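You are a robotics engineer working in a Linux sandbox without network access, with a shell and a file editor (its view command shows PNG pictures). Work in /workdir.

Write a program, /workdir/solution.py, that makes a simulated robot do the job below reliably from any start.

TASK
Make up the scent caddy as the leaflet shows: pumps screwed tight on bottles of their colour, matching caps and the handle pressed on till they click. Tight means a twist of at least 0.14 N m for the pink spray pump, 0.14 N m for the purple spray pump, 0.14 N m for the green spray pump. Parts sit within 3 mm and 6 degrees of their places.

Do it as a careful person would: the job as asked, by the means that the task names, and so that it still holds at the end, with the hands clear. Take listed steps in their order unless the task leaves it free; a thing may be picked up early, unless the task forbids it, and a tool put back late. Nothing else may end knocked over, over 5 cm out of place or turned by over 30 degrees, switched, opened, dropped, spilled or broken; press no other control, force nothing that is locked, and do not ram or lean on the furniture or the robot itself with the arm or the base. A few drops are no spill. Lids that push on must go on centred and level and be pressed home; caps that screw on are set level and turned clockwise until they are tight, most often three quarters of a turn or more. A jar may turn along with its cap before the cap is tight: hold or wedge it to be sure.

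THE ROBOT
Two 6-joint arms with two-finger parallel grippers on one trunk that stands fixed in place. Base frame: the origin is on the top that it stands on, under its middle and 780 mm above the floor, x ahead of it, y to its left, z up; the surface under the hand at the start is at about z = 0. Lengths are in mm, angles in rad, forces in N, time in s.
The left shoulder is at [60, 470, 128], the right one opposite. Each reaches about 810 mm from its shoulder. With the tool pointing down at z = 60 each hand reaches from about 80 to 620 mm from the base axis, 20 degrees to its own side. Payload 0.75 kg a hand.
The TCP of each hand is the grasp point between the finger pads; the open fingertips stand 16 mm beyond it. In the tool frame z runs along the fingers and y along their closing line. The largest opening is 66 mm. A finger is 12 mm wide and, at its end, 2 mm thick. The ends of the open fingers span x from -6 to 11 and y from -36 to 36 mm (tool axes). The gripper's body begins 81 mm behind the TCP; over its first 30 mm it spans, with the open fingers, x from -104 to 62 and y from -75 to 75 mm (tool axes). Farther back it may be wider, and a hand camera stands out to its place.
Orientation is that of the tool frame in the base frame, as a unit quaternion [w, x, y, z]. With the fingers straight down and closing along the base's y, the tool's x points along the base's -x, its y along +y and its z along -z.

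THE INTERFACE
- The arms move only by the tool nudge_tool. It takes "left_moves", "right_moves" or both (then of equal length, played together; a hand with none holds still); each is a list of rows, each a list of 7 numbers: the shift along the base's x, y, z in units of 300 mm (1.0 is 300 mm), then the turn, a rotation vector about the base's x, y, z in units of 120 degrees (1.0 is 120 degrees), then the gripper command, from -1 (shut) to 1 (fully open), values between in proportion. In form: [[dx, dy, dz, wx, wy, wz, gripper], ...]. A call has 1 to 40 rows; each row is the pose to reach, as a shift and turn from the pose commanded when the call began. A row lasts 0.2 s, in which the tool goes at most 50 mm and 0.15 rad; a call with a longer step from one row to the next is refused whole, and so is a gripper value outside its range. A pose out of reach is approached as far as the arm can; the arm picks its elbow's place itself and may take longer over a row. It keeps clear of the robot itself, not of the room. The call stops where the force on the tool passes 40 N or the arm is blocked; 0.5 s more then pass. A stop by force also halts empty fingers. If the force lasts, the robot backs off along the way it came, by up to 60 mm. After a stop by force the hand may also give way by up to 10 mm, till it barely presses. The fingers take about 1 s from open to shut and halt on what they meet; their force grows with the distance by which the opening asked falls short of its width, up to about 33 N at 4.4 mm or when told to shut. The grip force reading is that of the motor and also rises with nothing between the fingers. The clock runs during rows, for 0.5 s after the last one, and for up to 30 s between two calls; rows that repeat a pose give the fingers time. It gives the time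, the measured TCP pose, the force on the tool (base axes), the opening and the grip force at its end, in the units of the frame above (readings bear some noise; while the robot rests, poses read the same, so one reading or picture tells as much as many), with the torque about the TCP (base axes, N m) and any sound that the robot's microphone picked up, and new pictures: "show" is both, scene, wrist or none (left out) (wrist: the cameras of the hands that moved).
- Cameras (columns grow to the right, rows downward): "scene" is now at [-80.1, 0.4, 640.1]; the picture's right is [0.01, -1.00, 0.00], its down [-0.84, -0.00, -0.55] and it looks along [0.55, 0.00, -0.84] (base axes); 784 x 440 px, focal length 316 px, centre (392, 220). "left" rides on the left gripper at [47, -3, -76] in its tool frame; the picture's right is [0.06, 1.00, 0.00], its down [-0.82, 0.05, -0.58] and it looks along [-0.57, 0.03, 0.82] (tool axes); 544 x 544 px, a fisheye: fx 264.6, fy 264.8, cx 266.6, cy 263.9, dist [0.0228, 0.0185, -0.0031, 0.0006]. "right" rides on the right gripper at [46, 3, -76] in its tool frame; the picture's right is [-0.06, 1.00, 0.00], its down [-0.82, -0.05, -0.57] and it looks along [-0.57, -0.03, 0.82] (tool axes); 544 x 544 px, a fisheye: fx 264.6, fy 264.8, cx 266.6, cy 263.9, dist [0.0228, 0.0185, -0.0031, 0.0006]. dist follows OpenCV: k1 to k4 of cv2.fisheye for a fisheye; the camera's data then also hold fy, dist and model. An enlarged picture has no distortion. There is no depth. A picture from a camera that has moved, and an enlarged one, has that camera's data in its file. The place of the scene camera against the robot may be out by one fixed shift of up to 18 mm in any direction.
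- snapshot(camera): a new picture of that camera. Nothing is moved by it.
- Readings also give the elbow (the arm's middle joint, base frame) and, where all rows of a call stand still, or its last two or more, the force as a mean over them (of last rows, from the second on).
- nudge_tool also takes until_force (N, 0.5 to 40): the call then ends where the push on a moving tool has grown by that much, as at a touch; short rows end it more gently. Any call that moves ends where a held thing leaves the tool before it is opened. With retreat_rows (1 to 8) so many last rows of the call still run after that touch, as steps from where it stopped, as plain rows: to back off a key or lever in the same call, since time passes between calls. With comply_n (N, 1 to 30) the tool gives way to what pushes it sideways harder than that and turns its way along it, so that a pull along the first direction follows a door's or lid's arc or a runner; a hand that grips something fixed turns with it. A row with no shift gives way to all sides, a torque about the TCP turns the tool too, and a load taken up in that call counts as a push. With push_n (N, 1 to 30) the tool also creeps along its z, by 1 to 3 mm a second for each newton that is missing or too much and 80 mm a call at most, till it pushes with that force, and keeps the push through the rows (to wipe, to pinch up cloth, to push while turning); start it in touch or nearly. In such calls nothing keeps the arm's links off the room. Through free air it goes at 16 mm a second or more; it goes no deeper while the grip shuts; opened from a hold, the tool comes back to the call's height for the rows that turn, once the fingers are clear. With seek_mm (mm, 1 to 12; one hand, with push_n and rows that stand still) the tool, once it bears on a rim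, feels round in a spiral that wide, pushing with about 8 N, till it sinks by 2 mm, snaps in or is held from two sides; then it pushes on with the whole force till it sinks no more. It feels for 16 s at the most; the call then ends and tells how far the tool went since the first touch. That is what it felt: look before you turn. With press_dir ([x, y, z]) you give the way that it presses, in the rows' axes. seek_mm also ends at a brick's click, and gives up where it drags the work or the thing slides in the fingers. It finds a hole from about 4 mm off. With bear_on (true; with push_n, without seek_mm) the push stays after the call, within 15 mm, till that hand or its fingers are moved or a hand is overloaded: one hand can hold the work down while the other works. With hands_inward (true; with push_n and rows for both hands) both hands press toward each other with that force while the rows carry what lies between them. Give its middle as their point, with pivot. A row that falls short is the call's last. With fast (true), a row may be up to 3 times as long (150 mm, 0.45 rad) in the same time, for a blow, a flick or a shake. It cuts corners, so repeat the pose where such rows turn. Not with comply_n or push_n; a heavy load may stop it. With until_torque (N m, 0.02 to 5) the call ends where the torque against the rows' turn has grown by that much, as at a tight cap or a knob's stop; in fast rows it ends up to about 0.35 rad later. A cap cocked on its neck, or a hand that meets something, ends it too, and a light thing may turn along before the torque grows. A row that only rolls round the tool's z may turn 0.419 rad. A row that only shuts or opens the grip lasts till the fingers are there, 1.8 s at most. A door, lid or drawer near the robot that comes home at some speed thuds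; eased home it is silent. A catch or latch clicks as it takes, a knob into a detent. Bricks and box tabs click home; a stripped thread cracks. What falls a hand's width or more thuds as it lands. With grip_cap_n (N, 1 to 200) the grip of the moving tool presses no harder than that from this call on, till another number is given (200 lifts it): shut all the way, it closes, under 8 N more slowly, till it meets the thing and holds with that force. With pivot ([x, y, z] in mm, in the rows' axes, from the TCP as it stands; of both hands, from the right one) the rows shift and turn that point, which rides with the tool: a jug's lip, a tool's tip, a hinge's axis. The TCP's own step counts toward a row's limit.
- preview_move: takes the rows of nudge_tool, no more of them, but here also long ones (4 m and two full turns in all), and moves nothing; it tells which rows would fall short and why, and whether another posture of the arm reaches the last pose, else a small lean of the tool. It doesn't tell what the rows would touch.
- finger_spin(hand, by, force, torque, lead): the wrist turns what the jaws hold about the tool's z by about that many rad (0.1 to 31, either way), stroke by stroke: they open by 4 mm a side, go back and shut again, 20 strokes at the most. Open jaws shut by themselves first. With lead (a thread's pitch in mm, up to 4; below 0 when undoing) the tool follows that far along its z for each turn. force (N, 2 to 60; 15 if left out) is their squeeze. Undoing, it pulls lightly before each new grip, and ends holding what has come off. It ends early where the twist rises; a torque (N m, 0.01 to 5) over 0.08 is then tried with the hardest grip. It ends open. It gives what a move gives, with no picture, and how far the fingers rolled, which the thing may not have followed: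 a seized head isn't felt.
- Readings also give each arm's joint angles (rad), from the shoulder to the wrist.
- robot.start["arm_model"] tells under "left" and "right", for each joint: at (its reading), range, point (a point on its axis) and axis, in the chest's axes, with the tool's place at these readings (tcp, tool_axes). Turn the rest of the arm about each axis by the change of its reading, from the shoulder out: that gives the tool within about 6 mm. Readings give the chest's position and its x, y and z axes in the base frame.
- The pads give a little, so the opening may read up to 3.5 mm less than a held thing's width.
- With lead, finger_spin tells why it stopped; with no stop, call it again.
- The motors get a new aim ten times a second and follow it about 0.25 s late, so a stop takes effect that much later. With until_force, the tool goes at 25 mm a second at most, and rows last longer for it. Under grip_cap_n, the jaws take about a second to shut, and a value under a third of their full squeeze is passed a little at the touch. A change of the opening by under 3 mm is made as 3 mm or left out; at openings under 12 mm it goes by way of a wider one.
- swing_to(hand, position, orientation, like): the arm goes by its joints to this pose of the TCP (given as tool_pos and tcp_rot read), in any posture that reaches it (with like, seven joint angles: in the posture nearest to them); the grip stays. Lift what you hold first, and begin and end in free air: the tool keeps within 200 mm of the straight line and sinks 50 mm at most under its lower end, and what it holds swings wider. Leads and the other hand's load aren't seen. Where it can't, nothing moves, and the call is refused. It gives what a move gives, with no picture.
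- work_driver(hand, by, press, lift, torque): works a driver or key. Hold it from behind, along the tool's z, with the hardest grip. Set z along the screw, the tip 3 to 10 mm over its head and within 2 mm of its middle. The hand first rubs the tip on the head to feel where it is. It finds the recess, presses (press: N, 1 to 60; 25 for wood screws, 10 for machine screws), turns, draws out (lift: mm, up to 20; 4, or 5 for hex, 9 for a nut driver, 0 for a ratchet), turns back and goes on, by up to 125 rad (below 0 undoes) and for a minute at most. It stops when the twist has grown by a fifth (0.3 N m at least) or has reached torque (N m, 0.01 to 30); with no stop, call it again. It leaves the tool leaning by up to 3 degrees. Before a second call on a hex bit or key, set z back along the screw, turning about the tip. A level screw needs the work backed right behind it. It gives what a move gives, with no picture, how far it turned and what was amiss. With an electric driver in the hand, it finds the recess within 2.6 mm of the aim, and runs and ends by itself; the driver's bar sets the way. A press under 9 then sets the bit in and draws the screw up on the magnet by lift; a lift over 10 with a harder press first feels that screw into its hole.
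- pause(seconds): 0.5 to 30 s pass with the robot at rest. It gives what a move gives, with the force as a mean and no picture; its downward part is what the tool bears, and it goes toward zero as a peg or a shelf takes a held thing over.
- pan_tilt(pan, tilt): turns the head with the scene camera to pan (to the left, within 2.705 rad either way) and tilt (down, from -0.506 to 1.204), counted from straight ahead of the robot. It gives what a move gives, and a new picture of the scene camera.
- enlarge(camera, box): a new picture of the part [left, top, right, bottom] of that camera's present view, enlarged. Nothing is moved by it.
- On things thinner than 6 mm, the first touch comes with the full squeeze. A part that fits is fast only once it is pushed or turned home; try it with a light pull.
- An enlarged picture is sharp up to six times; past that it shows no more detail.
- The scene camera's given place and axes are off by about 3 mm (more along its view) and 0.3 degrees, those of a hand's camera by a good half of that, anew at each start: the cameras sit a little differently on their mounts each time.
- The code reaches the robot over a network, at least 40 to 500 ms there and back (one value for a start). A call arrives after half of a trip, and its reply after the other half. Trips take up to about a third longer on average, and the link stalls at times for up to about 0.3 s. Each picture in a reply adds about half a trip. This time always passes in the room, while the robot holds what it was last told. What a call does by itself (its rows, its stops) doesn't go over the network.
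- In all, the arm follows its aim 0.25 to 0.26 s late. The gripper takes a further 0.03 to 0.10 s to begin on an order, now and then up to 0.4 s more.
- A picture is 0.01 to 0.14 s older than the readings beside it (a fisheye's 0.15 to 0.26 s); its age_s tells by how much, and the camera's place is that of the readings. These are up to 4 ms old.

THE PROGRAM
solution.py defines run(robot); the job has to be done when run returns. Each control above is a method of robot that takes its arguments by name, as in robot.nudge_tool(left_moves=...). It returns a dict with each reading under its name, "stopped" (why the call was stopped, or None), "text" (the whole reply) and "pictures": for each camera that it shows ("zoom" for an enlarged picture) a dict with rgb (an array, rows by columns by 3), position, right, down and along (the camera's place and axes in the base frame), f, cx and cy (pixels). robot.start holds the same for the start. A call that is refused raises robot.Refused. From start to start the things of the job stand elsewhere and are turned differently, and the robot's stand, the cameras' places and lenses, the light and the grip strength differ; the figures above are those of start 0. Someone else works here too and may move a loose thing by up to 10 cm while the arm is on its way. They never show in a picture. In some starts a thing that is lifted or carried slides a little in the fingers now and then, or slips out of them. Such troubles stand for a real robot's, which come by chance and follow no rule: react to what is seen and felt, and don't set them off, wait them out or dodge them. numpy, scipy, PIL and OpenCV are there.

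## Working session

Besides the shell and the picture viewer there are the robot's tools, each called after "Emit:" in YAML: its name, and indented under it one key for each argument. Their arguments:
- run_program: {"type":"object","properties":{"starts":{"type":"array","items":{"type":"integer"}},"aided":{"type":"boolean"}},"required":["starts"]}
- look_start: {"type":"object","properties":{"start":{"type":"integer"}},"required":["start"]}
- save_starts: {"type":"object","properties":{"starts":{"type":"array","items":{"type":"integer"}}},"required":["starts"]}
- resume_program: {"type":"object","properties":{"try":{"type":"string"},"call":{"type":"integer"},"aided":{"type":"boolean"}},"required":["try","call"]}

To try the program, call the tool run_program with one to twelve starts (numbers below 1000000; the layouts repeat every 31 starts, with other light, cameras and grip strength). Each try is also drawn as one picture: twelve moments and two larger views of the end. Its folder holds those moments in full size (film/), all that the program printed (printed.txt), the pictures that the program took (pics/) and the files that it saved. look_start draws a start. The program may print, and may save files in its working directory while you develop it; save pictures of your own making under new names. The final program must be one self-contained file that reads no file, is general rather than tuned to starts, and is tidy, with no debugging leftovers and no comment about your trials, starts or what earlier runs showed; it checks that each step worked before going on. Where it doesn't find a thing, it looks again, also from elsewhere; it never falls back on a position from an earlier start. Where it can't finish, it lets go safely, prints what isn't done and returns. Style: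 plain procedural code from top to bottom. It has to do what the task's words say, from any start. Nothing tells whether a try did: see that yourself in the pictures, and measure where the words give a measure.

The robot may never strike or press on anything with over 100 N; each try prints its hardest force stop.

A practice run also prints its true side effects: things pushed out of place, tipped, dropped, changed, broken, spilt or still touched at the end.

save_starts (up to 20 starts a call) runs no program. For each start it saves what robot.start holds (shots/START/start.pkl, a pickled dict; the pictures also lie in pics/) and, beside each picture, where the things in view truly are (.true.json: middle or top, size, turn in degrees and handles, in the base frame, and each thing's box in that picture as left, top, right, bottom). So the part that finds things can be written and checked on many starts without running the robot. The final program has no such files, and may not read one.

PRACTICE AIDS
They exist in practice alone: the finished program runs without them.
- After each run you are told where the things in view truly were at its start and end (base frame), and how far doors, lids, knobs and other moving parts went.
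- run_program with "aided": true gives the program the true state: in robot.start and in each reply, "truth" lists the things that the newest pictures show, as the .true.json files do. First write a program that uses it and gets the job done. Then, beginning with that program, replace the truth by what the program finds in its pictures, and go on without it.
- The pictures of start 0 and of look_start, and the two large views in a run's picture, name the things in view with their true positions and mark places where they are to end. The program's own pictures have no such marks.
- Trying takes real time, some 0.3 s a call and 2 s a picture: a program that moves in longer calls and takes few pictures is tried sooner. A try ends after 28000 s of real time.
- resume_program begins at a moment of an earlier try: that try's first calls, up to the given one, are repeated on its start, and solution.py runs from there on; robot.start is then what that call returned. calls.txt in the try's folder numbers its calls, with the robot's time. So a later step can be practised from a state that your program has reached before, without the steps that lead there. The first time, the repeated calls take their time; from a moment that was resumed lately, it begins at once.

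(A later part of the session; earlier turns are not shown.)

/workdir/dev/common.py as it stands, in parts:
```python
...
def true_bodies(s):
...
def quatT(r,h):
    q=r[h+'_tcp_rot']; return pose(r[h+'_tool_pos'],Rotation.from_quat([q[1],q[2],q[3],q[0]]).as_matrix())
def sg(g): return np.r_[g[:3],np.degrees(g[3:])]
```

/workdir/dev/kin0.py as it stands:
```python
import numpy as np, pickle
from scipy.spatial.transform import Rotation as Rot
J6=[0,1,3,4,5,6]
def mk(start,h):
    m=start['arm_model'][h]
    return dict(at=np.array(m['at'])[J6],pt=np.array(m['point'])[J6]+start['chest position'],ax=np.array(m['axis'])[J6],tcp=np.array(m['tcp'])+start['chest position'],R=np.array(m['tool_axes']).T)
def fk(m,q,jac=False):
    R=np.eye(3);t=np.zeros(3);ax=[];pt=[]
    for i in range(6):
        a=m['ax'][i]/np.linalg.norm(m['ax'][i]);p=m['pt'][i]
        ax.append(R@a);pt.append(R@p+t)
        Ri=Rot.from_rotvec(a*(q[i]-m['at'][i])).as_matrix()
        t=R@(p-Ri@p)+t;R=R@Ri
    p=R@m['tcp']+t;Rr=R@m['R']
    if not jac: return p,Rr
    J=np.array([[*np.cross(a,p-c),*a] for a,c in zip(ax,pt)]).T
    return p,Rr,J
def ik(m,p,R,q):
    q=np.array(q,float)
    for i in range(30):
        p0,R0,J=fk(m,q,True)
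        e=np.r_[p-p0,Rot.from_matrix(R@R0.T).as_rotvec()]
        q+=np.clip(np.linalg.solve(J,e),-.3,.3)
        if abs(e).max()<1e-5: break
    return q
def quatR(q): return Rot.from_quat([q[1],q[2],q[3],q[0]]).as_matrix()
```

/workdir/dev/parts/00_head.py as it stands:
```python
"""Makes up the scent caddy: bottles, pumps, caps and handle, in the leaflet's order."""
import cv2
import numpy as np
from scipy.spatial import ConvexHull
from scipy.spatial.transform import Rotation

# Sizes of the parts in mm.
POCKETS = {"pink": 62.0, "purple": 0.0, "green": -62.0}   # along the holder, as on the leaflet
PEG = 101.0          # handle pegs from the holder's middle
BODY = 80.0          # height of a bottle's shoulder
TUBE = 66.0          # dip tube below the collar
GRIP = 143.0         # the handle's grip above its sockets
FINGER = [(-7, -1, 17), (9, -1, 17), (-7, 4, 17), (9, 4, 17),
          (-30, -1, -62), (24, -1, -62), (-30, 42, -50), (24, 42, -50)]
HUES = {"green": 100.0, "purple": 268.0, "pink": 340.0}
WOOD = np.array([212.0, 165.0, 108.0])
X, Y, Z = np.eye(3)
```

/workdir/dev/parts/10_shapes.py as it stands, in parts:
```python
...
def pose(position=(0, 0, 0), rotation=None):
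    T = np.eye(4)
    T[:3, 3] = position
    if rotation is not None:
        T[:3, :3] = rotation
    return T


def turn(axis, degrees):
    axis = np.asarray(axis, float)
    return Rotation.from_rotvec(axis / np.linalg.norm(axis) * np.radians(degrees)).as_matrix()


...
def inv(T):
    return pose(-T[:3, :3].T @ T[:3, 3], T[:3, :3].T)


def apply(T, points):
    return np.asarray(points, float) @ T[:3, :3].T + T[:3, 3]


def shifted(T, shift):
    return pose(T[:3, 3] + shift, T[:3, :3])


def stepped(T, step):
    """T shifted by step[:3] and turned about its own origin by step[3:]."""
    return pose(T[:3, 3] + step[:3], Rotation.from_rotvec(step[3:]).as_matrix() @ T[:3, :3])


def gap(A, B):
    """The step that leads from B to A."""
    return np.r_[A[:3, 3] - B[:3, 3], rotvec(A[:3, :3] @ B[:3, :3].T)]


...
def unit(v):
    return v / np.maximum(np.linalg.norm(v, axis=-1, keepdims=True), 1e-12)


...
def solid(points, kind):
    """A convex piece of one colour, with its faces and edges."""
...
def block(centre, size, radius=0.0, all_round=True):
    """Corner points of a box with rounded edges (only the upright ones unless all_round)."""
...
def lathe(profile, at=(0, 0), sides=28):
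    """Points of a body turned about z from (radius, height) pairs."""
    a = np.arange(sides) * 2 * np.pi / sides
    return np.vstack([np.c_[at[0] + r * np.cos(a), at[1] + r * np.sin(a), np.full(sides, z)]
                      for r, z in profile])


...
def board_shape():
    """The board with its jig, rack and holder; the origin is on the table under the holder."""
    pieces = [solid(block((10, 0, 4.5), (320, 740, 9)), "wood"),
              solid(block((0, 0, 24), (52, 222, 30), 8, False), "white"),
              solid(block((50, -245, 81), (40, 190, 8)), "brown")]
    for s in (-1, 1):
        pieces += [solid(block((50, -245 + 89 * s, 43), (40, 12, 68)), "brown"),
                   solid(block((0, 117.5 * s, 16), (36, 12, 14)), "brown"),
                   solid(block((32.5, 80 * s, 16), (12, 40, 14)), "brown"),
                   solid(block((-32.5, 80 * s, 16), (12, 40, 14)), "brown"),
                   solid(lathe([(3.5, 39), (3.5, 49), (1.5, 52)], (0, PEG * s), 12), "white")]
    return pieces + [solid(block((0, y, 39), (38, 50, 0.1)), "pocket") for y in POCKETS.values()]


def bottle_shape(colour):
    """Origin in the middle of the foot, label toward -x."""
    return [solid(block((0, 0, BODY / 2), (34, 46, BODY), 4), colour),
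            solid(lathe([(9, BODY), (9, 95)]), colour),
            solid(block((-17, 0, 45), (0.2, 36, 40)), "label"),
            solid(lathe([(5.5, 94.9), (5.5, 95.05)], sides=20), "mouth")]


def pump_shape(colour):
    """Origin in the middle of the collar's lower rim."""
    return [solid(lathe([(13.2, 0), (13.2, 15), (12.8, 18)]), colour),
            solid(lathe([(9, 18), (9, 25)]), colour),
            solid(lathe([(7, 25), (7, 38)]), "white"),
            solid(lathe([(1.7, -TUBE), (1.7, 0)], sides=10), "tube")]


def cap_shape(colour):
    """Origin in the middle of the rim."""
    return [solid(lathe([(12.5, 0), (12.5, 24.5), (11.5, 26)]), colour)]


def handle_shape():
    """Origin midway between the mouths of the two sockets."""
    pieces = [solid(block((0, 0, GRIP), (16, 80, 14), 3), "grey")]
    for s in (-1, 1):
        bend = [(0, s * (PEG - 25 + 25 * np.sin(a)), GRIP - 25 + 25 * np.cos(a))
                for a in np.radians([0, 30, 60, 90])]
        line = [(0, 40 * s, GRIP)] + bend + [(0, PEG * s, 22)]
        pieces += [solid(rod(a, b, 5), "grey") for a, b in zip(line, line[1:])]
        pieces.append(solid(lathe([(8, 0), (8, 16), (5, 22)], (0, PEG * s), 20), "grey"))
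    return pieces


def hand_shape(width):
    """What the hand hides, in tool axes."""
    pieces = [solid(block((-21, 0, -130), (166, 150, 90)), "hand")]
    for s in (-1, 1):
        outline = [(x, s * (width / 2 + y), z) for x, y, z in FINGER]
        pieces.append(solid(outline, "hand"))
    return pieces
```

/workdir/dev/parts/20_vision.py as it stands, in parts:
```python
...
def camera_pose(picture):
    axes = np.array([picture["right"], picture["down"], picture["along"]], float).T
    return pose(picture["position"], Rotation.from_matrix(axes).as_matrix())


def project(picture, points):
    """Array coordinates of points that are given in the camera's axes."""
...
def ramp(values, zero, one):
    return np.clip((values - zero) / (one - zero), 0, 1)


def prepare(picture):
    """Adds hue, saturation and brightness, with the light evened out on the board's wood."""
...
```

```bash
cd /workdir; python3 - <<'E'
import re
f='dev/parts/10_shapes.py'; s=open(f).read()
s=s.replace('''[solid(block((0, 0, BODY / 2), (34, 46, BODY), 4), colour),
            solid(lathe([(9, BODY), (9, 95)]), colour),
            solid(block((-17, 0, 45), (0.2, 36, 40)), "label"),
            solid(lathe([(5.5, 94.9), (5.5, 95.05)], sides=20), "mouth")]''','''[solid(block((0, 0, BODY / 2), (33.6, 45.8, BODY), 4), colour),
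            solid(lathe([(8.8, BODY), (8.8, 95)]), colour),
            solid(block((-16.9, 0, 51.9), (0.2, 34.5, 36.3)), "label")]''')
s=s.replace('''lathe([(13.2, 0), (13.2, 15), (12.8, 18)])''','''lathe([(13.3, 0), (13.3, 15), (13.0, 18)])''').replace("lathe([(7, 25), (7, 38)])","lathe([(6.8, 25), (6.8, 37.8)])")
s=s.replace("lathe([(12.5, 0), (12.5, 24.5), (11.5, 26)])","lathe([(11.6, 0), (11.6, 24.6), (10.2, 26)])")
s=s.replace("PEG - 25 + 25 * np.sin(a)), GRIP - 25 + 25 * np.cos(a)","PEG - 22 + 22 * np.sin(a)), GRIP - 22 + 22 * np.cos(a)").replace("lathe([(8, 0), (8, 16), (5, 22)]","lathe([(7.7, 0), (7.7, 15), (5, 21)]").replace("(0, PEG * s, 22)","(0, PEG * s, 21)")
s=s.replace("solid(block((0, 0, 24), (52, 222, 30), 8, False), \"white\")","solid(block((0, 0, 24.5), (52, 222, 29), 8, False), \"white\")")
open(f,'w').write(s)
E
cat > dev/t4.py <<'E'
exec(open('/workdir/dev/common.py').read())
sys.path.insert(0,'dev'); import kin0
from scipy.optimize import least_squares
log=pickle.load(open('runs/006_start0/log.pkl','rb'))
st=pickle.load(open('shots/0/start.pkl','rb'))
B,P=true_bodies(0)
D={'left':[],'right':[]}
for i,(h,r,pic) in enumerate(log):
    pic=prepare(dict(pic)); H=quatT(r,h); M=inv(H)@camera_pose(pic)
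    bodies=B+[(hand_shape(r[h+'_width']),['hand'])]
    Q,sup=fit([(pic,['hand',M])],bodies,{**P,'hand':H},{'hand':[10,10,10,5,5,5]},[40,20,12,6,3,3])
    D[h].append((np.array(r[h+'_joint angles'])[kin0.J6],H,Q['hand'],M))
for h in D:
    m=kin0.mk(st,h)
    print(h,'mount spread',np.std([sg(gap(d[3],D[h][0][3])) for d in D[h]],0),D[h][0][3][:3,3])
    def basis(q,H):
        p,R,J=kin0.fk(m,q,True)
        T=np.zeros((6,6));T[:3,:3]=T[3:,3:]=H[:3,:3]
        return J,T
    for name in ('off','off+mount','off+mount+base','off+mount+flex'):
        A=[];b=[]
        for q,H,Ht,M in D[h]:
            J,T=basis(q,H)
            cols=[J*np.radians(2)]
            if 'mount' in name: cols.append(T*[2,2,2,.01,.01,.01])
            if 'base' in name:
                Bm=np.eye(6);Bm[:3,3:]=np.cross(np.eye(3),H[:3,3]-m['pt'][1]).T
                cols.append(Bm*[3,3,3,.005,.005,.005])
            if 'flex' in name: cols.append(J*(J[2]/300*.01))
            w=np.array([1/.3]*3+[1/np.radians(.1)]*3)
            A.append(np.hstack(cols)*w[:,None]);b.append(gap(Ht,H)*w)
        A=np.vstack(A);b=np.concatenate(b)
        x=np.linalg.solve(A.T@A+np.eye(A.shape[1]),A.T@b)
        res=(b-A@x).reshape(-1,6)/w
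        print(name,x,'\n   rms',sg(res.std(0)),'max',sg(abs(res).max(0)))
    print(np.array([sg(r) for r in res]))
E
python3 dev/t4.py
```

```text
left mount spread [0.11 0.21 0.13 0.05 0.04 0.04] [ 46.31  -3.01 -75.13]
off [-0.02 -0.07 -0.25  0.03  0.38  1.95] 
   rms [1.59 1.08 0.47 0.16 0.12 0.11] max [3.41 2.6  1.07 0.24 0.28 0.34]
off+mount [-0.01  0.04 -0.18  0.    0.19  1.81  0.79  0.54 -1.37  0.28  0.24 -0.52] 
   rms [0.33 0.24 0.32 0.1  0.07 0.05] max [0.56 0.67 0.93 0.21 0.13 0.12]
off+mount+base [ 0.01 -0.01 -0.21 -0.12  0.17  1.83  0.78  0.49 -1.43  0.25  0.18 -0.53 -0.27  0.    0.13  0.01  1.29 -0.  ] 
   rms [0.18 0.21 0.18 0.07 0.06 0.05] max [0.38 0.55 0.37 0.14 0.12 0.11]
off+mount+flex [-0.01  0.11 -0.29  0.    0.19  1.81  0.81  0.53 -1.48  0.27  0.23 -0.51  0.    0.15 -0.39  0.57  0.43 -0.  ] 
   rms [0.31 0.25 0.31 0.08 0.07 0.05] max [0.54 0.66 1.01 0.19 0.17 0.1 ]
[[ 0.53  0.55  0.1  -0.04  0.09 -0.05]
 [-0.07  0.05 -0.17 -0.06 -0.06 -0.05]
 [-0.21  0.22  0.29 -0.19 -0.01 -0.  ]
 [ 0.05 -0.01  0.08 -0.05  0.08  0.07]
 [-0.01  0.12  0.01 -0.01  0.02 -0.03]
 [-0.21  0.2  -0.29 -0.07 -0.1  -0.07]
 [-0.05  0.12  0.05 -0.01  0.04  0.01]
 [ 0.29  0.07 -0.2  -0.01  0.13  0.03]
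 [-0.23  0.01 -0.25 -0.05  0.   -0.05]
 [-0.24  0.06 -0.   -0.1   0.07  0.03]
 [-0.18 -0.22 -0.18 -0.06 -0.1   0.01]
 [-0.4   0.12  0.11 -0.05 -0.    0.1 ]
 [ 0.36  0.34  0.12 -0.06  0.08  0.04]
 [ 0.26  0.17 -0.16 -0.02  0.04  0.03]
 [-0.34  0.28 -0.19  0.04 -0.01  0.01]
 [ 0.41  0.07  0.09  0.17  0.07 -0.06]
 [ 0.39 -0.23 -0.48  0.15  0.04 -0.01]
 [-0.54 -0.66  1.01 -0.07  0.17  0.02]]
right mount spread [0.21 0.15 0.29 0.05 0.05 0.08] [ 46.54   2.41 -76.06]
off [-0.22  0.01 -0.22  0.55  0.31 -0.52] 
   rms [0.72 0.77 0.45 0.14 0.18 0.05] max [1.38 1.83 0.9  0.23 0.65 0.17]
off+mount [-0.2  -0.05 -0.07  0.49  0.22 -0.45 -0.23  0.53 -0.31  0.04  0.36 -0.1 ] 
   rms [0.49 0.22 0.36 0.07 0.15 0.05] max [0.94 0.51 0.93 0.19 0.46 0.1 ]
off+mount+base [-0.1  -0.04 -0.08  0.45  0.19 -0.36 -0.1   0.68 -0.31  0.06  0.27 -0.09  0.29 -0.44  0.18  0.12  0.48 -0.02] 
   rms [0.26 0.16 0.33 0.04 0.14 0.05] max [0.74 0.38 0.75 0.11 0.42 0.12]
off+mount+flex [-0.2   0.04 -0.2   0.48  0.25 -0.45 -0.19  0.53 -0.18  0.02  0.35 -0.11  0.    0.2  -0.32 -0.46 -0.3  -0.  ] 
   rms [0.44 0.2  0.37 0.08 0.14 0.05] max [0.82 0.47 0.9  0.19 0.4  0.11]
[[-0.37 -0.03 -0.32  0.06 -0.14  0.  ]
 [-0.19 -0.3   0.03  0.07  0.03  0.04]
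 [-0.22 -0.38  0.35  0.03  0.14  0.02]
 [-0.6  -0.15 -0.38  0.04 -0.21 -0.01]
 [-0.11  0.33  0.55 -0.02  0.01  0.08]
 [ 0.38 -0.2   0.02 -0.02  0.13  0.04]
 [ 0.33 -0.47 -0.1   0.15  0.15  0.01]
 [-0.04 -0.25 -0.01  0.08  0.13  0.01]
 [-0.75  0.    0.08  0.13 -0.04 -0.11]
 [ 0.01 -0.05 -0.9  -0.03  0.   -0.07]
 [ 0.31  0.04  0.07 -0.04  0.02  0.05]
 [ 0.53 -0.15 -0.08 -0.04 -0.    0.07]
 [ 0.5  -0.27  0.62 -0.04  0.06  0.04]
 [ 0.26 -0.4   0.26 -0.09  0.01  0.04]
 [ 0.82  0.07  0.24  0.19  0.4   0.08]
 [-0.55 -0.12 -0.37  0.01 -0.17  0.  ]]
```

```bash
cd /workdir
cat dev/kin0.py > solution.py; cat >> solution.py <<'E'
def run(robot):
    s=robot.start; m=mk(s,'right'); log=[]
    L=np.array([250,350,300])-np.array(s['left_tool_pos'])
    robot.nudge_tool(left_moves=[[*(L/300*(i+1)/10),0,0,0,1] for i in range(10)])
    p=np.array([335,-80,190.]);R=np.diag([-1.,1,-1])
    r=robot.swing_to(hand='right',position=list(p),orientation=[0,0,1,0])
    print(r['text'])
    q0=ik(m,p,R,np.array(r['right_joint angles'])[J6])
    def to(q,n=1):
        nonlocal p,R
        p1,R1=fk(m,q)
        d=p1-p;w=Rot.from_matrix(R1@R.T).as_rotvec()
        r=robot.nudge_tool(right_moves=[[*(d/300*(i+1)/n),*(np.degrees(w)/120*(i+1)/n),1] for i in range(n)])
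        p,R=p1,R1
        log.append((q.copy(),{k:v for k,v in r.items() if k not in('pictures','text')}))
    for j in range(6):
        for a in [8,16,24,32,40,32,24,16,8,0,-8,-16,-24,-32,-40,-32,-24,-16,-8,0]:
            q=q0.copy();q[j]+=a/1000;to(q)
    pickle.dump((q0,log),open('log.pkl','wb'))
    print('\n'*60)
E
```

```text
(no output)
```

Emit:
run_program:
  starts: [0]

```text
start 0: the program ran to its end; ended at 121 s after 122 calls; force stops 0; side effects: none; picture: runs/007_start0/film.png
truly, at the start (base frame, mm): pink scent bottle middle [305.0, 225.0, 57.0], turned -90.0 degrees; purple scent bottle middle [305.0, 150.0, 57.0], turned -90.0 degrees; green scent bottle middle [305.0, 300.0, 57.0], turned -90.0 degrees; pink spray pump middle [385.0, -327.0, 71.0], turned -90.0 degrees; purple spray pump middle [385.0, -265.0, 71.0], turned -90.0 degrees; green spray pump middle [385.0, -203.0, 71.0], turned -90.0 degrees; pink dust cap middle [352.0, -383.0, 22.0], turned 173.0 degrees; purple dust cap middle [290.0, -265.0, 22.0], turned -90.0 degrees; green dust cap middle [290.0, -203.0, 22.0], turned -90.0 degrees; grey carrying handle middle [420.0, 225.0, 84.0], turned -90.0 degrees; white bottle holder middle [335.0, -20.0, 31.0], turned -90.0 degrees; scent sprayer board middle [345.0, -20.0, 43.0], turned -90.0 degrees; leaflet middle [630.0, 150.0, 133.0], turned -90.0 degrees; bunch of keys middle [207.0, -444.0, 4.0], turned -90.0 degrees; spray head middle [624.0, -415.0, 111.0], turned 152.0 degrees; heat dial middle [674.0, -214.0, 101.0], turned to 0.0 degrees (shut 0.0, open 270.0)
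truly, at the end (base frame, mm): pink scent bottle middle [305.0, 225.0, 57.0], turned -90.0 degrees; purple scent bottle middle [305.0, 150.0, 57.0], turned -90.0 degrees; green scent bottle middle [305.0, 300.0, 57.0], turned -90.0 degrees; pink spray pump middle [385.0, -327.0, 71.0], turned -90.0 degrees; purple spray pump middle [385.0, -265.0, 71.0], turned -90.0 degrees; green spray pump middle [385.0, -203.0, 71.0], turned -90.0 degrees; pink dust cap middle [352.0, -383.0, 22.0], turned 173.0 degrees; purple dust cap middle [290.0, -265.0, 22.0], turned -90.0 degrees; green dust cap middle [290.0, -203.0, 22.0], turned -90.0 degrees; grey carrying handle middle [420.0, 225.0, 84.0], turned -90.0 degrees; white bottle holder middle [335.0, -20.0, 31.0], turned -90.0 degrees; scent sprayer board middle [345.0, -20.0, 43.0], turned -90.0 degrees; heat dial middle [674.0, -214.0, 101.0], turned to 0.0 degrees (shut 0.0, open 270.0); leaflet middle [630.0, 150.0, 133.0], turned -90.0 degrees; red iron middle [692.0, -171.0, 129.0], turned 150.0 degrees; bunch of keys middle [207.0, -444.0, 4.0], turned -90.0 degrees
truly, parts that move: heat dial turns from 0 (shut) to 270 (open) degrees: 0 at the start, 0 to 0 on the way, 0 at the end; left brass key turns from -60 (shut) to 60 (open) degrees: -60 at the start, -60 to -60 on the way, -60 at the end
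time: 4.0
left_tool_pos: [250.5, 347.3, 307.9]
left_tcp_rot: [-0.007, 0.003, 1.0, 0.005]
left_force: [3.4, -3.0, 4.7]
left_moment: [-0.08, -0.07, 0.05]
left_width: 65.9
left_gripper_force: 0.0
left_joint angles: [0.574, -0.391, 0.0, 1.695, -0.002, 1.855, 0.565]
left_elbow: [10.1, 502.0, 428.2]
right_tool_pos: [333.8, -83.5, 181.7]
right_tcp_rot: [-0.008, -0.003, 1.0, -0.011]
right_force: [-5.0, -7.8, -2.7]
right_moment: [-0.05, 0.06, 0.06]
right_width: 65.9
right_gripper_force: 0.1
right_joint angles: [0.955, 0.431, 0.0, 1.122, 0.0, 1.618, 0.948]
right_elbow: [164.0, -324.0, 375.9]
chest position: [-0.3, 0.0, 127.8]
chest axes: [[1.0, 0.0, 0.0], [0.0, 1.0, 0.0], [0.0, 0.0, 1.0]]
head pan, tilt: [0.005, 0.993]
```

```bash
cd /workdir; head -20 runs/007*/printed.txt | grep -v left; python3 - <<'E'
import sys; sys.path.insert(0,'dev')
from kin0 import *
np.set_printoptions(suppress=True,linewidth=200)
q0,log=pickle.load(open('runs/007_start0/log.pkl','rb'))
for j in range(6):
    L=log[j*20:j*20+20]
    print('joint',j,'cmd',' '.join('%4d'%round((q[j]-q0[j])*1000) for q,r in L))
    for k in range(6):
        v=[(np.array(r['right_joint angles'])[J6][k]-q[k])*1000 for q,r in L]
        if np.ptp(v)>2.1 or k==j: print('   err',k,'   ',' '.join('%4d'%round(x) for x in v))
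E
```

```text
time: 4.0
right_tool_pos: [333.8, -83.5, 181.7]
right_tcp_rot: [-0.008, -0.003, 1.0, -0.011]
right_force: [-5.0, -7.8, -2.7]
right_moment: [-0.05, 0.06, 0.06]
right_width: 65.9
right_gripper_force: 0.1
right_joint angles: [0.955, 0.431, 0.0, 1.122, 0.0, 1.618, 0.948]
right_elbow: [164.0, -324.0, 375.9]
chest position: [-0.3, 0.0, 127.8]
chest axes: [[1.0, 0.0, 0.0], [0.0, 1.0, 0.0], [0.0, 0.0, 1.0]]
head pan, tilt: [0.005, 0.993]
joint 0 cmd    8   16   24   32   40   32   24   16    8    0   -8  -16  -24  -32  -40  -32  -24  -16   -8    0
   err 0       -6   -2   -8   -7   -1    3    8    7    6    6    5    2    7    6    7   -1   -3   -3    0   -1
   err 1        9   11   12   12   12   12   12   12   12   12   12   12   12   12   12   12   14   14   14   14
   err 2       18   11   11   16   16   16   16   12   12   12   14   14   14   14   14   12    9    9   12   12
   err 3       -1   -3   -1   -1   -3    1   -1   -4   -3   -3   -1   -1   -1   -1   -1    1   -1   -1   -3   -1
   err 4        1    3    5   -8   -2   -2   -2    1    3   -2   -4    1   -1   -4   -4    1    3    3   -2   -1
   err 5        0    1    1    1    1   -2    0    1    1    0    0    0    0    0    0    1    1    1    3    3
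joint 1 cmd    8   16   24   32   40   32   24   16    8    0   -8  -16  -24  -32  -40  -32  -24  -16   -8    0
   err 0       -1   -1   -1   -1   -3   -1   -1   -1   -1   -1   -1   -1   -1   -1   -1   -1   -1    0    0    0
   err 1        6    3    8    1    4   12   20   28   31   32   34   34   35   30   37   29   21   13    5    4
   err 2       12   12   12   12   12   11   11   11   11   11   11    9    9    9    9    9   11   11   11   11
   err 3       -1    1    1    1    1    1    1    1    1    1    1    2    1    1    1    1    1   -1    1    1
   err 4       -6   -6    3   -2   -1    6    6    1   -1   -1   -1    5    3   -1    1   -4   -2   -6   -1   -2
joint 2 cmd    8   16   24   32   40   32   24   16    8    0   -8  -16  -24  -32  -40  -32  -24  -16   -8    0
   err 1       11   11   11   11   11   11   11   11   11   11   11   11   11   12   14   14   14   14   14   14
   err 2        4    7    7   12    7   15   21   24   15   19   19   21   17   15   16   15    8    6    6   11
   err 4        5   -4   -4   -6   -4    1    1   -6    3   -2    1  -11   -2    1    3   -9   -2   -2   -2   -4
joint 3 cmd    8   16   24   32   40   32   24   16    8    0   -8  -16  -24  -32  -40  -32  -24  -16   -8    0
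   err 2       14   14   14   14   14   14    5    5    5    5    5    5    5    5    5    7    7   11   11   11
   err 3       -7   -3   -4   -7   -4    2    3    0    0    1    9    1    2    3    4   -4   -5   -6   -2  -10
   err 4       -6   -1   -1    1   -6   -6    6   -1    1    3    3   -1   -1    5   -2   -4    3   -4   -6   -4
joint 4 cmd    8   16   24   32   40   32   24   16    8    0   -8  -16  -24  -32  -40  -32  -24  -16   -8    0
   err 2       11   11   11   12   12   12    5    5    5    5    5    5    5    5    7   16   16   16   16   18
   err 4       -5    1   -9   -6   -2    2    7    6    7    5    2    0    4    0    1   -7  -10    0   -8  -11
joint 5 cmd    8   16   24   32   40   32   24   16    8    0   -8  -16  -24  -32  -40  -32  -24  -16   -8    0
   err 2       19   19   19   19   19   18   16   16   16   16   16   16   16   18   18   18   18   18   23   23
   err 3        1   -1   -1   -1   -1   -1   -1   -1   -1   -1   -1   -1   -1   -1   -1   -1   -3   -3   -3   -3
   err 4      -11   -8   -1   -1   -1   -1   -1   -1   -2   -2   -4   -4   -6   -9   -9   -9   -9   -6   -9  -11
   err 5       -5   -4   -5   -8   -7    3    4    6    2    7    4   10    6    2   10    2   -6   -4   -8   -2
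```

```bash
cd /workdir; python3 - <<'E'
import sys; sys.path.insert(0,'dev')
from kin0 import *
np.set_printoptions(suppress=True,linewidth=200)
s=pickle.load(open('shots/0/start.pkl','rb')); m=mk(s,'right')
q0,log=pickle.load(open('runs/007_start0/log.pkl','rb'))
for i in list(range(0,12))+list(range(44,52))+list(range(84,92))+list(range(100,120,2)):
    q,r=log[i]
    p,R=fk(m,q)
    print(i,np.round((q-q0)*1000).astype(int),np.round((np.array(r['right_joint angles'])[J6]-q)*1000).astype(int),np.round(r['right_tool_pos']-p,1),np.round(Rot.from_matrix(quatR(r['right_tcp_rot'])@R.T).as_rotvec()*1000).astype(int),r['right_force'],r['right_moment'],r['time'])
E
```

```text
0 [8 0 0 0 0 0] [-6  9 18 -1  1  0] [ 0.8 -4.2 -8.2] [-20  16  -4] [-4.0, -7.2, -2.2] [-0.05, 0.04, 0.08] 4.9
1 [16  0  0  0  0  0] [-2 11 11 -3  3  1] [ 0.3 -2.5 -8.1] [-20  12  -4] [-4.9, -8.0, -2.9] [0.1, -0.03, 0.1] 5.9
2 [24  0  0  0  0  0] [-8 12 11 -1  5  1] [ 2.2 -3.8 -8. ] [-22  14 -10] [-1.2, -1.5, -0.2] [0.0, -0.07, -0.03] 6.9
3 [32  0  0  0  0  0] [-7 12 16 -1 -8  1] [  2.6  -2.4 -10.1] [-18  10  -8] [1.8, 1.0, 0.7] [-0.02, -0.06, -0.09] 7.9
4 [40  0  0  0  0  0] [-1 12 16 -3 -2  1] [ 0.3 -1.9 -9.9] [-22  12  -4] [-1.1, -2.3, -1.1] [0.08, 0.01, -0.03] 8.9
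5 [32  0  0  0  0  0] [ 3 12 16  1 -2 -2] [ -2.3  -0.5 -10. ] [-20  16   6] [-0.9, -1.7, -0.4] [0.08, 0.06, 0.04] 9.9
6 [24  0  0  0  0  0] [ 8 12 16 -1 -2  0] [ -3.5   0.3 -10.2] [-22  14   8] [-3.6, -4.2, -1.6] [0.12, 0.02, -0.03] 10.9
7 [16  0  0  0  0  0] [ 7 12 12 -4  1  1] [-3.2  0.2 -8.7] [-22  10   6] [-4.4, -6.6, -2.9] [0.13, -0.01, 0.07] 12.0
8 [8 0 0 0 0 0] [ 6 12 12 -3  3  1] [-2.8 -0.8 -8.7] [-24  14   4] [-4.9, -6.5, -3.4] [0.06, -0.09, 0.07] 12.9
9 [0 0 0 0 0 0] [ 6 12 12 -3 -2  0] [-1.8  0.2 -8.8] [-20  10   6] [2.1, 2.9, 2.1] [-0.11, 0.02, -0.02] 13.9
10 [-8  0  0  0  0  0] [ 5 12 14 -1 -4  0] [-2.3  0.1 -9.4] [-20  12   6] [-2.4, -3.0, -1.5] [0.02, -0.09, -0.05] 14.8
11 [-16   0   0   0   0   0] [ 2 12 14 -1  1  0] [-2.4 -0.8 -9.4] [-20  16   4] [-3.2, -4.4, -0.9] [0.02, 0.05, 0.03] 15.9
44 [ 0  0 40  0  0  0] [ 0 11  7  1 -4  3] [ 0.4 -0.3 -6.6] [-11   9  -2] [1.7, 2.2, 2.5] [-0.08, 0.11, 0.05] 48.1
45 [ 0  0 32  0  0  0] [ 0 11 15  1  1  3] [-1.3 -2.2 -9. ] [-22  16  -2] [-4.4, -7.3, -2.0] [0.11, -0.02, 0.05] 49.0
46 [ 0  0 24  0  0  0] [ 0 11 21  1  1  3] [ -2.1  -3.3 -11. ] [-28  20  -2] [-3.9, -5.3, -2.3] [-0.01, -0.03, -0.02] 50.0
47 [ 0  0 16  0  0  0] [ 0 11 24  1 -6  3] [ -1.6  -2.5 -12. ] [-23  17  -4] [-3.5, -6.2, -2.3] [-0.02, 0.04, -0.02] 51.0
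48 [0 0 8 0 0 0] [ 0 11 15  1  3  3] [-1.4 -2.2 -9.2] [-23  15  -2] [-4.8, -6.6, -1.7] [0.01, 0.04, 0.0] 52.0
49 [0 0 0 0 0 0] [ 0 11 19  1 -2  3] [ -1.   -2.1 -10.8] [-22  16  -4] [-2.6, -5.6, -2.4] [-0.11, 0.02, -0.02] 53.0
50 [ 0  0 -8  0  0  0] [ 0 11 19  1  1  3] [ -1.7  -2.5 -10.2] [-27  19  -4] [-4.2, -5.4, -2.1] [-0.06, 0.03, -0.02] 54.0
51 [  0   0 -16   0   0   0] [  0  11  21   1 -11   3] [ -0.5  -1.  -11.8] [-19  13  -4] [1.2, 1.3, 1.0] [-0.05, 0.07, 0.04] 54.9
84 [ 0  0  0  0 40  0] [ 0 14 12  1 -2  3] [ -0.2  -0.6 -10.1] [-19  13  -2] [-2.6, -3.7, -0.6] [0.1, -0.02, -0.05] 87.0
85 [ 0  0  0  0 32  0] [ 0 14 12  1  2  3] [ -0.8  -1.4 -10. ] [-24  18  -2] [-4.0, -5.0, -1.9] [-0.12, 0.04, -0.04] 87.9
86 [ 0  0  0  0 24  0] [ 0 16  5  1  7  3] [-0.7 -1.2 -8.8] [-22  16  -2] [-2.4, -3.2, 0.4] [-0.09, 0.04, 0.01] 89.0
87 [ 0  0  0  0 16  0] [ 0 16  5  1  6  3] [-0.6 -0.9 -8.6] [-23  17  -4] [-0.3, 0.1, -0.1] [-0.14, 0.03, -0.02] 89.9
88 [0 0 0 0 8 0] [ 0 16  5  1  7  3] [-0.4 -1.2 -8.7] [-21  15  -4] [-0.7, -0.5, 0.7] [-0.08, 0.03, -0.01] 90.9
89 [0 0 0 0 0 0] [ 0 16  5  1  5  3] [-0.3 -0.9 -8.7] [-22  16  -4] [-1.7, -2.4, -0.2] [-0.11, 0.03, 0.01] 91.8
90 [ 0  0  0  0 -8  0] [ 0 16  5  1  2  3] [-0.2 -0.5 -8.7] [-19  15  -4] [-0.1, 1.3, 1.5] [-0.05, 0.01, 0.0] 92.8
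91 [  0   0   0   0 -16   0] [ 0 16  5  1  0  3] [ 0.2  0.3 -8.8] [-17  13  -4] [2.8, 3.2, 1.7] [-0.06, 0.01, -0.01] 93.7
100 [0 0 0 0 0 8] [  0  16  19   1 -11  -5] [  0.1  -0.2 -13. ] [-20  14   4] [5.2, 7.6, 1.5] [-0.01, -0.1, 0.02] 102.4
102 [ 0  0  0  0  0 24] [ 0 16 19 -1 -1 -5] [ -0.8  -2.2 -12.9] [-28  18   4] [-0.3, -0.9, -1.3] [-0.06, 0.0, 0.07] 104.3
104 [ 0  0  0  0  0 40] [ 0 16 19 -1 -1 -7] [ -0.8  -2.2 -12.9] [-30  19   8] [-2.9, -3.5, -2.9] [0.08, -0.08, 0.08] 106.2
106 [ 0  0  0  0  0 24] [ 0 16 16 -1 -1  4] [ -0.7  -2.1 -12.1] [-28  18  -4] [-4.0, -4.8, -2.2] [-0.02, -0.05, -0.09] 108.2
108 [0 0 0 0 0 8] [ 0 16 16 -1 -2  2] [ -0.4  -1.7 -12.1] [-26  16  -2] [-0.1, 0.5, 0.4] [-0.11, 0.02, -0.06] 110.1
110 [ 0  0  0  0  0 -8] [ 0 16 16 -1 -4  4] [ -0.5  -1.5 -12.2] [-24  16  -4] [1.0, 1.4, 0.6] [-0.09, 0.02, -0.06] 111.9
112 [  0   0   0   0   0 -24] [ 0 16 16 -1 -6  6] [ -0.2  -1.1 -12.2] [-22  14  -6] [3.8, 4.3, 1.7] [-0.04, 0.02, -0.06] 114.0
114 [  0   0   0   0   0 -40] [ 0 16 18 -1 -9 10] [  0.2  -0.5 -12.2] [-20  14 -10] [4.8, 5.5, 2.7] [-0.1, 0.04, -0.05] 115.9
116 [  0   0   0   0   0 -24] [ 0 16 18 -3 -9 -6] [  0.5  -0.7 -12.2] [-22  12   6] [2.4, 4.3, 1.2] [0.1, 0.04, 0.02] 117.8
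118 [ 0  0  0  0  0 -8] [ 0 16 23 -3 -9 -8] [ -0.3  -1.4 -14.1] [-24  16   8] [5.5, 7.3, 2.1] [-0.06, 0.05, 0.09] 119.8
```

```bash
cd /workdir; cat > dev/parts/30_arms.py <<'E'


# ---------------------------------------------------------------- the arms

def new_arm(start, name):
    model = start["arm_model"][name]
    chest = pose(start["chest position"], np.array(start["chest axes"]).T)
    arm = {"name": name, "at": np.array(model["at"])[JOINTS], "range": np.array(model["range"])[JOINTS],
           "points": apply(chest, np.array(model["point"])[JOINTS]),
           "axes": unit(np.array(model["axis"])[JOINTS] @ chest[:3, :3].T),
           "tcp": chest @ pose(model["tcp"], Rotation.from_matrix(np.array(model["tool_axes"]).T).as_matrix()),
           "errors": np.zeros(24), "doubt": np.eye(24), "rest": np.zeros(6), "play": np.zeros(6),
           "grip": 1.0, "holds": None}
    take_readings(arm, start)
    arm["mount"] = inv(arm["read"]) @ camera_pose(start["pictures"][name])
    return arm


def take_readings(arm, reply):
    name = arm["name"]
    arm["read"] = pose(reply[name + "_tool_pos"], Rotation.from_quat(np.roll(reply[name + "_tcp_rot"], -1)).as_matrix())
    arm["q"] = np.array(reply[name + "_joint angles"])[JOINTS]
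    arm["width"] = reply[name + "_width"]
    arm["force"] = np.array(reply[name + "_force"])
    arm["moment"] = np.array(reply[name + "_moment"])


def forward(arm, q):
    """The tool's pose at these joint angles, and its Jacobian."""
    turns = Rotation.from_rotvec(arm["axes"] * (q - arm["at"])[:, None]).as_matrix()
    T, axes, points = np.eye(4), [], []
    for R, axis, point in zip(turns, arm["axes"], arm["points"]):
        axes.append(T[:3, :3] @ axis)
        points.append(T[:3, :3] @ point + T[:3, 3])
        T = T @ pose(point - R @ point, R)
    T = T @ arm["tcp"]
    return T, np.c_[np.cross(axes, T[:3, 3] - np.array(points)), axes].T


def stretch(arm, T):
    """How far from the shoulder the wrist is with the tool at T."""
    return np.linalg.norm(apply(T, [0, 0, -WRIST]) - arm["points"][1])


def inverse(arm, T):
    """Joint angles for the pose with the elbow up and the forearm unflipped, or None."""
    if stretch(arm, T) > 602:
        return None
    q = arm["at"].copy()
    to_wrist, at_wrist = (p - arm["points"][0] for p in (apply(T, [0, 0, -WRIST]), arm["points"][4]))
    q[0] += np.arctan2(np.cross(at_wrist, to_wrist)[2], at_wrist[:2] @ to_wrist[:2]) * arm["axes"][0, 2]
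    for _ in range(40):
        here, J = forward(arm, q)
        off = gap(T, here)
        if abs(off[:3]).max() < 0.05 and abs(off[3:]).max() < 3e-4:
            q[5] = (q[5] + np.pi) % (2 * np.pi) - np.pi
            inside = np.all((q > arm["range"][:, 0] + 0.05) & (q < arm["range"][:, 1] - 0.05))
            return q if inside and q[4] > 0 else None
        step = np.linalg.solve(J + 1e-9 * np.eye(6), off)
        q = q + np.clip(step, [-0.3] * 5 + [-1.5], [0.3] * 5 + [1.5])
    return None


def error_terms(arm, q):
    """How the 24 unknowns of an arm move its tool: joint zeros, sag, the stand, the camera's seat."""
    T, J = forward(arm, q)
    stand, seat = np.eye(6), np.kron(np.eye(2), T[:3, :3])
    stand[:3, 3:] = np.cross(np.eye(3), T[:3, 3] - arm["points"][1]).T
    return np.hstack([J * [0.01, 0.015, 0.015, 0.04, 0.04, 0.06], J * J[2] * 3e-5,
                      stand * [10, 10, 3, 0.004, 0.004, 0.008], seat * SEAT])


def correction(arm, q):
    return error_terms(arm, q)[:, :18] @ arm["errors"][:18] + arm["rest"]


def tool_pose(arm):
    """Where the tool truly is, as far as the pictures have shown."""
    return stepped(arm["read"], correction(arm, arm["q"]))


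def eye_seat(arm):
    """The hand camera's pose in the tool's axes."""
    return stepped(np.eye(4), arm["errors"][18:] * SEAT) @ arm["mount"]


def learn(arm, seen, covariance):
    """Takes a tool pose that was measured in a picture into the arm's error model."""
    camera = seen @ eye_seat(arm)
    A, P = error_terms(arm, arm["q"]), arm["doubt"]
    noise = covariance + np.diag([0.4] * 3 + [0.002] * 3) ** 2
    gain = P @ A.T @ np.linalg.inv(A @ P @ A.T + noise)
    arm["errors"] = arm["errors"] + gain @ (gap(camera @ inv(arm["mount"]), arm["read"]) - A @ arm["errors"])
    arm["doubt"] = P - gain @ A @ P + 1e-4 * np.eye(24)
    arm["rest"] = np.zeros(6)
    arm["rest"] = gap(camera @ inv(eye_seat(arm)), arm["read"]) - correction(arm, arm["q"])


def call(job, control, **arguments):
    reply = getattr(job["robot"], control)(**arguments)
    if "left_tool_pos" in reply:
        for arm in job["arms"].values():
            take_readings(arm, reply)
    return reply


def nudge(job, arm, steps, **options):
    """Plays rows, given as steps from the pose commanded now."""
    rows = [[*(step[:3] / 300), *(np.degrees(step[3:]) / 120), arm["grip"]] for step in np.array(steps, float)]
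    before, J = arm["q"], forward(arm, arm["q"])[1]
    reply = call(job, "nudge_tool", **{arm["name"] + "_moves": np.array(rows).tolist()}, **options)
    moved = arm["q"] - before
    taken_up = np.clip(arm["play"] + np.linalg.solve(J, steps[-1]) - moved, -PLAY, PLAY)
    arm["play"] = np.where(abs(moved) > 0.004, np.sign(moved) * PLAY, taken_up)
    return reply


def correct(job, arm, target, gain=1.0, **options):
    """One short move toward the target, with an allowance for the joints' friction."""
    J = forward(arm, arm["q"])[1]
    wanted = np.linalg.solve(J, gap(target, tool_pose(arm)))
    allowance = (np.sign(wanted) * PLAY - arm["play"]) * ramp(abs(wanted), 0.001, 0.004)
    step = J @ (gain * wanted + job.get("k", 0.7) * allowance)
    count = int(max(np.linalg.norm(step[:3]) / 4, np.linalg.norm(step[3:]) / 0.03)) + 1
    return nudge(job, arm, np.linspace(0, 1, min(count, 30) + 1)[1:, None] * step, **options)
E
python3 - <<'E'
f='/workdir/dev/parts/00_head.py'; s=open(f).read()
s+='''JOINTS = [0, 1, 3, 4, 5, 6]
WRIST = 200.0        # from the wrist to the TCP
PLAY = np.array([5, 14, 6, 4, 5, 5]) * 1e-3     # how far each joint trails its command, in rad
SEAT = np.array([2, 2, 2, 0.005, 0.005, 0.005])  # how far a hand camera may sit off, in mm and rad
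'''
open(f,'w').write(s)
E
cat > dev/build.sh <<'E'
#!/bin/bash
# usage: build.sh [test-file]  -> solution.py
cd /workdir
if [ -n "$1" ]; then cat dev/parts/[0-8]*.py "$1" > solution.py; else cat dev/parts/[0-9]*.py > solution.py; fi
python3 -c "import ast;ast.parse(open('solution.py').read())"
E
chmod +x dev/build.sh
cat > dev/x1.py <<'E'

def grasp_axes(yaw,tilt): return turn(Z,yaw)@turn(Y,-tilt)@np.diag([-1.,1,-1])
def run(robot):
    import pickle
    s=robot.start; job={'robot':robot,'arms':{h:new_arm(s,h) for h in('left','right')}}
    L,R=job['arms']['left'],job['arms']['right']
    def far(arm,T):
        g=gap(T,tool_pose(arm)); n=int(max(np.linalg.norm(g[:3])/30,np.linalg.norm(g[3:])/.12))+1
        return nudge(job,arm,np.linspace(0,1,n+1)[1:,None]*g)
    far(L,pose([200,400,300],grasp_axes(0,0)))
    far(R,pose([335,-20,200],grasp_axes(75,35)))
    rng=np.random.default_rng(0)
    def err(T): 
        g=gap(T,tool_pose(R)); return '%.1f/%.1f/%.1f'%(np.linalg.norm(g[:2]),abs(g[2]),np.degrees(np.linalg.norm(g[3:])))
    for k,gain in((0,1),(.5,.8),(.9,.8)):
        job['k']=k
        for t in range(4):
            T=pose([335,[-80,-20,40,-50][t],180]+rng.normal(size=3)*8,grasp_axes(75,[20,35,40,0][t]))
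            far(R,T); out=[err(T)]
            for i in range(7):
                correct(job,R,T,gain); out.append(err(T))
            out.append('| down')
            for i in range(6):
                T=shifted(T,[0,0,-2]); correct(job,R,T,1); out.append(err(T))
            print(k,*out)
    for yaw in (0,90):
        far(R,pose([250,-50,250],grasp_axes(yaw,0)))
        far(R,pose([250,-50,250],turn(Y,33)@grasp_axes(yaw,0)))
        p=robot.start['pictures']['scene']
        u=project(p,apply(inv(camera_pose(p)),apply(tool_pose(R),[0,0,-60])))
        r=robot.enlarge(camera='scene',box=[u[0]-130,u[1]-73,u[0]+130,u[1]+73])
        pickle.dump((r['pictures']['zoom'],R['read'],R['width']),open(f'g{yaw}.pkl','wb'))
    print('\n'*200)
E
dev/build.sh dev/x1.py
```

```text
(no output)
```

Emit:
run_program:
  starts: [0]

```text
start 0: the program ran to its end; ended at 202 s after 176 calls; force stops 0; side effects: none; picture: runs/008_start0/film.png
truly, at the start (base frame, mm): pink scent bottle middle [305.0, 225.0, 57.0], turned -90.0 degrees; purple scent bottle middle [305.0, 150.0, 57.0], turned -90.0 degrees; green scent bottle middle [305.0, 300.0, 57.0], turned -90.0 degrees; pink spray pump middle [385.0, -327.0, 71.0], turned -90.0 degrees; purple spray pump middle [385.0, -265.0, 71.0], turned -90.0 degrees; green spray pump middle [385.0, -203.0, 71.0], turned -90.0 degrees; pink dust cap middle [352.0, -383.0, 22.0], turned 173.0 degrees; purple dust cap middle [290.0, -265.0, 22.0], turned -90.0 degrees; green dust cap middle [290.0, -203.0, 22.0], turned -90.0 degrees; grey carrying handle middle [420.0, 225.0, 84.0], turned -90.0 degrees; white bottle holder middle [335.0, -20.0, 31.0], turned -90.0 degrees; scent sprayer board middle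 [345.0, -20.0, 43.0], turned -90.0 degrees; leaflet middle [630.0, 150.0, 133.0], turned -90.0 degrees; bunch of keys middle [207.0, -444.0, 4.0], turned -90.0 degrees; spray head middle [624.0, -415.0, 111.0], turned 152.0 degrees; heat dial middle [674.0, -214.0, 101.0], turned to 0.0 degrees (shut 0.0, open 270.0)
truly, at the end (base frame, mm): pink scent bottle middle [305.0, 225.0, 57.0], turned -90.0 degrees; purple scent bottle middle [305.0, 150.0, 57.0], turned -90.0 degrees; green scent bottle middle [305.0, 300.0, 57.0], turned -90.0 degrees; pink spray pump middle [385.0, -327.0, 71.0], turned -90.0 degrees; purple spray pump middle [385.0, -265.0, 71.0], turned -90.0 degrees; green spray pump middle [385.0, -203.0, 71.0], turned -90.0 degrees; pink dust cap middle [352.0, -383.0, 22.0], turned 173.0 degrees; purple dust cap middle [290.0, -265.0, 22.0], turned -90.0 degrees; green dust cap middle [290.0, -203.0, 22.0], turned -90.0 degrees; grey carrying handle middle [420.0, 225.0, 84.0], turned -90.0 degrees; white bottle holder middle [335.0, -20.0, 31.0], turned -90.0 degrees; scent sprayer board middle [345.0, -20.0, 43.0], turned -90.0 degrees
truly, parts that move: heat dial turns from 0 (shut) to 270 (open) degrees: 0 at the start, 0 to 0 on the way, 0 at the end; left brass key turns from -60 (shut) to 60 (open) degrees: -60 at the start, -60 to -60 on the way, -60 at the end
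0 2.6/8.4/0.7 2.3/5.7/1.1 0.8/1.1/0.5 2.1/2.7/1.0 0.7/1.8/0.2 0.8/1.8/0.2 0.4/2.2/0.3 1.8/2.4/0.6 | down 0.9/2.5/0.6 0.9/1.7/0.2 1.1/0.0/0.1 1.2/0.1/0.2 1.0/0.4/0.2 0.6/0.6/0.4
0 2.4/0.8/0.5 0.5/4.3/0.3 0.9/4.4/0.3 1.9/5.1/0.7 1.3/3.4/0.5 1.2/1.4/0.3 1.7/3.7/0.6 0.2/2.5/0.3 | down 0.7/4.0/0.6 0.8/2.3/0.2 1.0/4.1/0.1 0.6/2.4/0.5 0.9/1.3/0.3 1.3/2.4/0.3
0 3.3/5.2/1.1 2.0/2.6/0.4 2.6/1.0/0.2 2.1/2.7/0.4 1.0/4.6/0.2 2.6/4.7/1.0 2.1/0.6/0.4 1.9/2.6/0.6 | down 0.2/3.6/0.6 0.6/5.9/0.7 0.8/5.3/0.5 2.0/1.3/0.3 2.1/4.7/0.8 1.6/0.1/0.3
0 2.7/3.6/0.9 1.7/2.4/0.3 0.4/2.0/0.2 0.3/3.1/0.4 0.4/3.1/0.4 0.8/0.2/0.4 1.4/0.7/0.3 0.8/1.5/0.1 | down 0.5/1.1/0.2 1.2/0.4/0.2 1.2/1.3/0.2 0.3/0.7/0.3 0.6/0.7/0.3 1.9/0.3/0.2
0.5 2.4/3.0/0.9 0.8/1.8/0.5 1.8/1.1/0.3 1.9/2.0/0.5 0.9/0.2/0.1 0.8/0.4/0.1 0.5/0.5/0.1 1.1/0.3/0.2 | down 1.7/1.5/0.3 0.8/2.1/0.3 1.8/1.2/0.2 0.6/1.2/0.3 1.0/0.8/0.3 0.7/0.2/0.2
0.5 7.4/8.2/1.2 1.9/0.9/0.2 3.2/0.1/0.1 1.2/2.4/0.5 0.6/0.6/0.2 1.3/1.1/0.2 1.6/0.4/0.5 1.0/1.1/0.3 | down 1.9/3.9/0.9 0.6/1.1/0.3 1.4/2.1/0.5 0.5/3.7/0.4 0.2/0.5/0.2 0.8/0.3/0.3
0.5 3.3/0.3/0.6 1.4/1.1/0.3 0.4/1.2/0.4 2.0/0.1/0.4 1.9/1.6/0.4 2.8/2.4/0.4 1.5/2.2/0.4 1.2/0.3/0.3 | down 1.9/3.2/0.5 0.9/1.2/0.3 0.7/0.3/0.2 1.3/0.5/0.1 1.2/0.5/0.0 2.1/0.2/0.3
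0.5 3.1/0.8/0.3 1.4/0.2/0.2 0.9/0.9/0.3 0.3/0.3/0.1 0.3/0.2/0.1 0.6/0.3/0.1 2.0/0.9/0.2 0.9/1.0/0.2 | down 2.9/2.1/0.6 0.6/3.1/0.4 1.4/1.7/0.5 1.4/0.3/0.2 0.7/0.1/0.2 0.7/0.1/0.2
0.9 2.5/3.8/1.0 0.3/1.7/0.5 1.8/2.8/0.6 0.8/0.4/0.1 1.6/0.6/0.4 2.3/0.8/0.4 1.8/1.5/0.4 0.9/0.3/0.2 | down 1.6/1.2/0.6 2.1/1.1/0.6 1.2/1.4/0.6 0.5/0.3/0.1 0.5/0.4/0.3 0.5/1.3/0.5
0.9 3.5/2.9/0.8 1.7/0.1/0.2 1.5/0.6/0.4 1.3/3.0/0.5 1.1/0.2/0.3 1.6/0.2/0.4 0.6/0.1/0.1 0.7/0.4/0.1 | down 1.5/1.6/0.2 1.9/0.4/0.2 0.9/0.0/0.2 2.0/0.5/0.7 0.4/0.7/0.3 0.7/0.1/0.4
0.9 6.1/0.4/0.3 1.5/0.6/0.3 1.0/1.0/0.1 1.0/0.9/0.2 2.2/0.6/0.6 1.0/1.0/0.3 0.6/1.2/0.3 0.2/0.1/0.1 | down 0.4/2.3/0.1 0.4/0.2/0.3 0.9/0.4/0.3 1.2/1.0/0.7 1.9/1.6/0.4 0.5/1.7/0.2
0.9 5.2/1.8/1.0 1.4/0.8/0.5 1.7/1.3/0.3 0.7/0.4/0.3 2.2/0.5/0.5 1.9/3.4/0.7 0.3/2.5/0.0 0.6/0.2/0.2 | down 0.8/1.3/0.2 0.5/2.8/0.2 1.0/0.9/0.4 1.5/1.2/0.4 2.0/0.6/0.4 0.2/1.1/0.3
```

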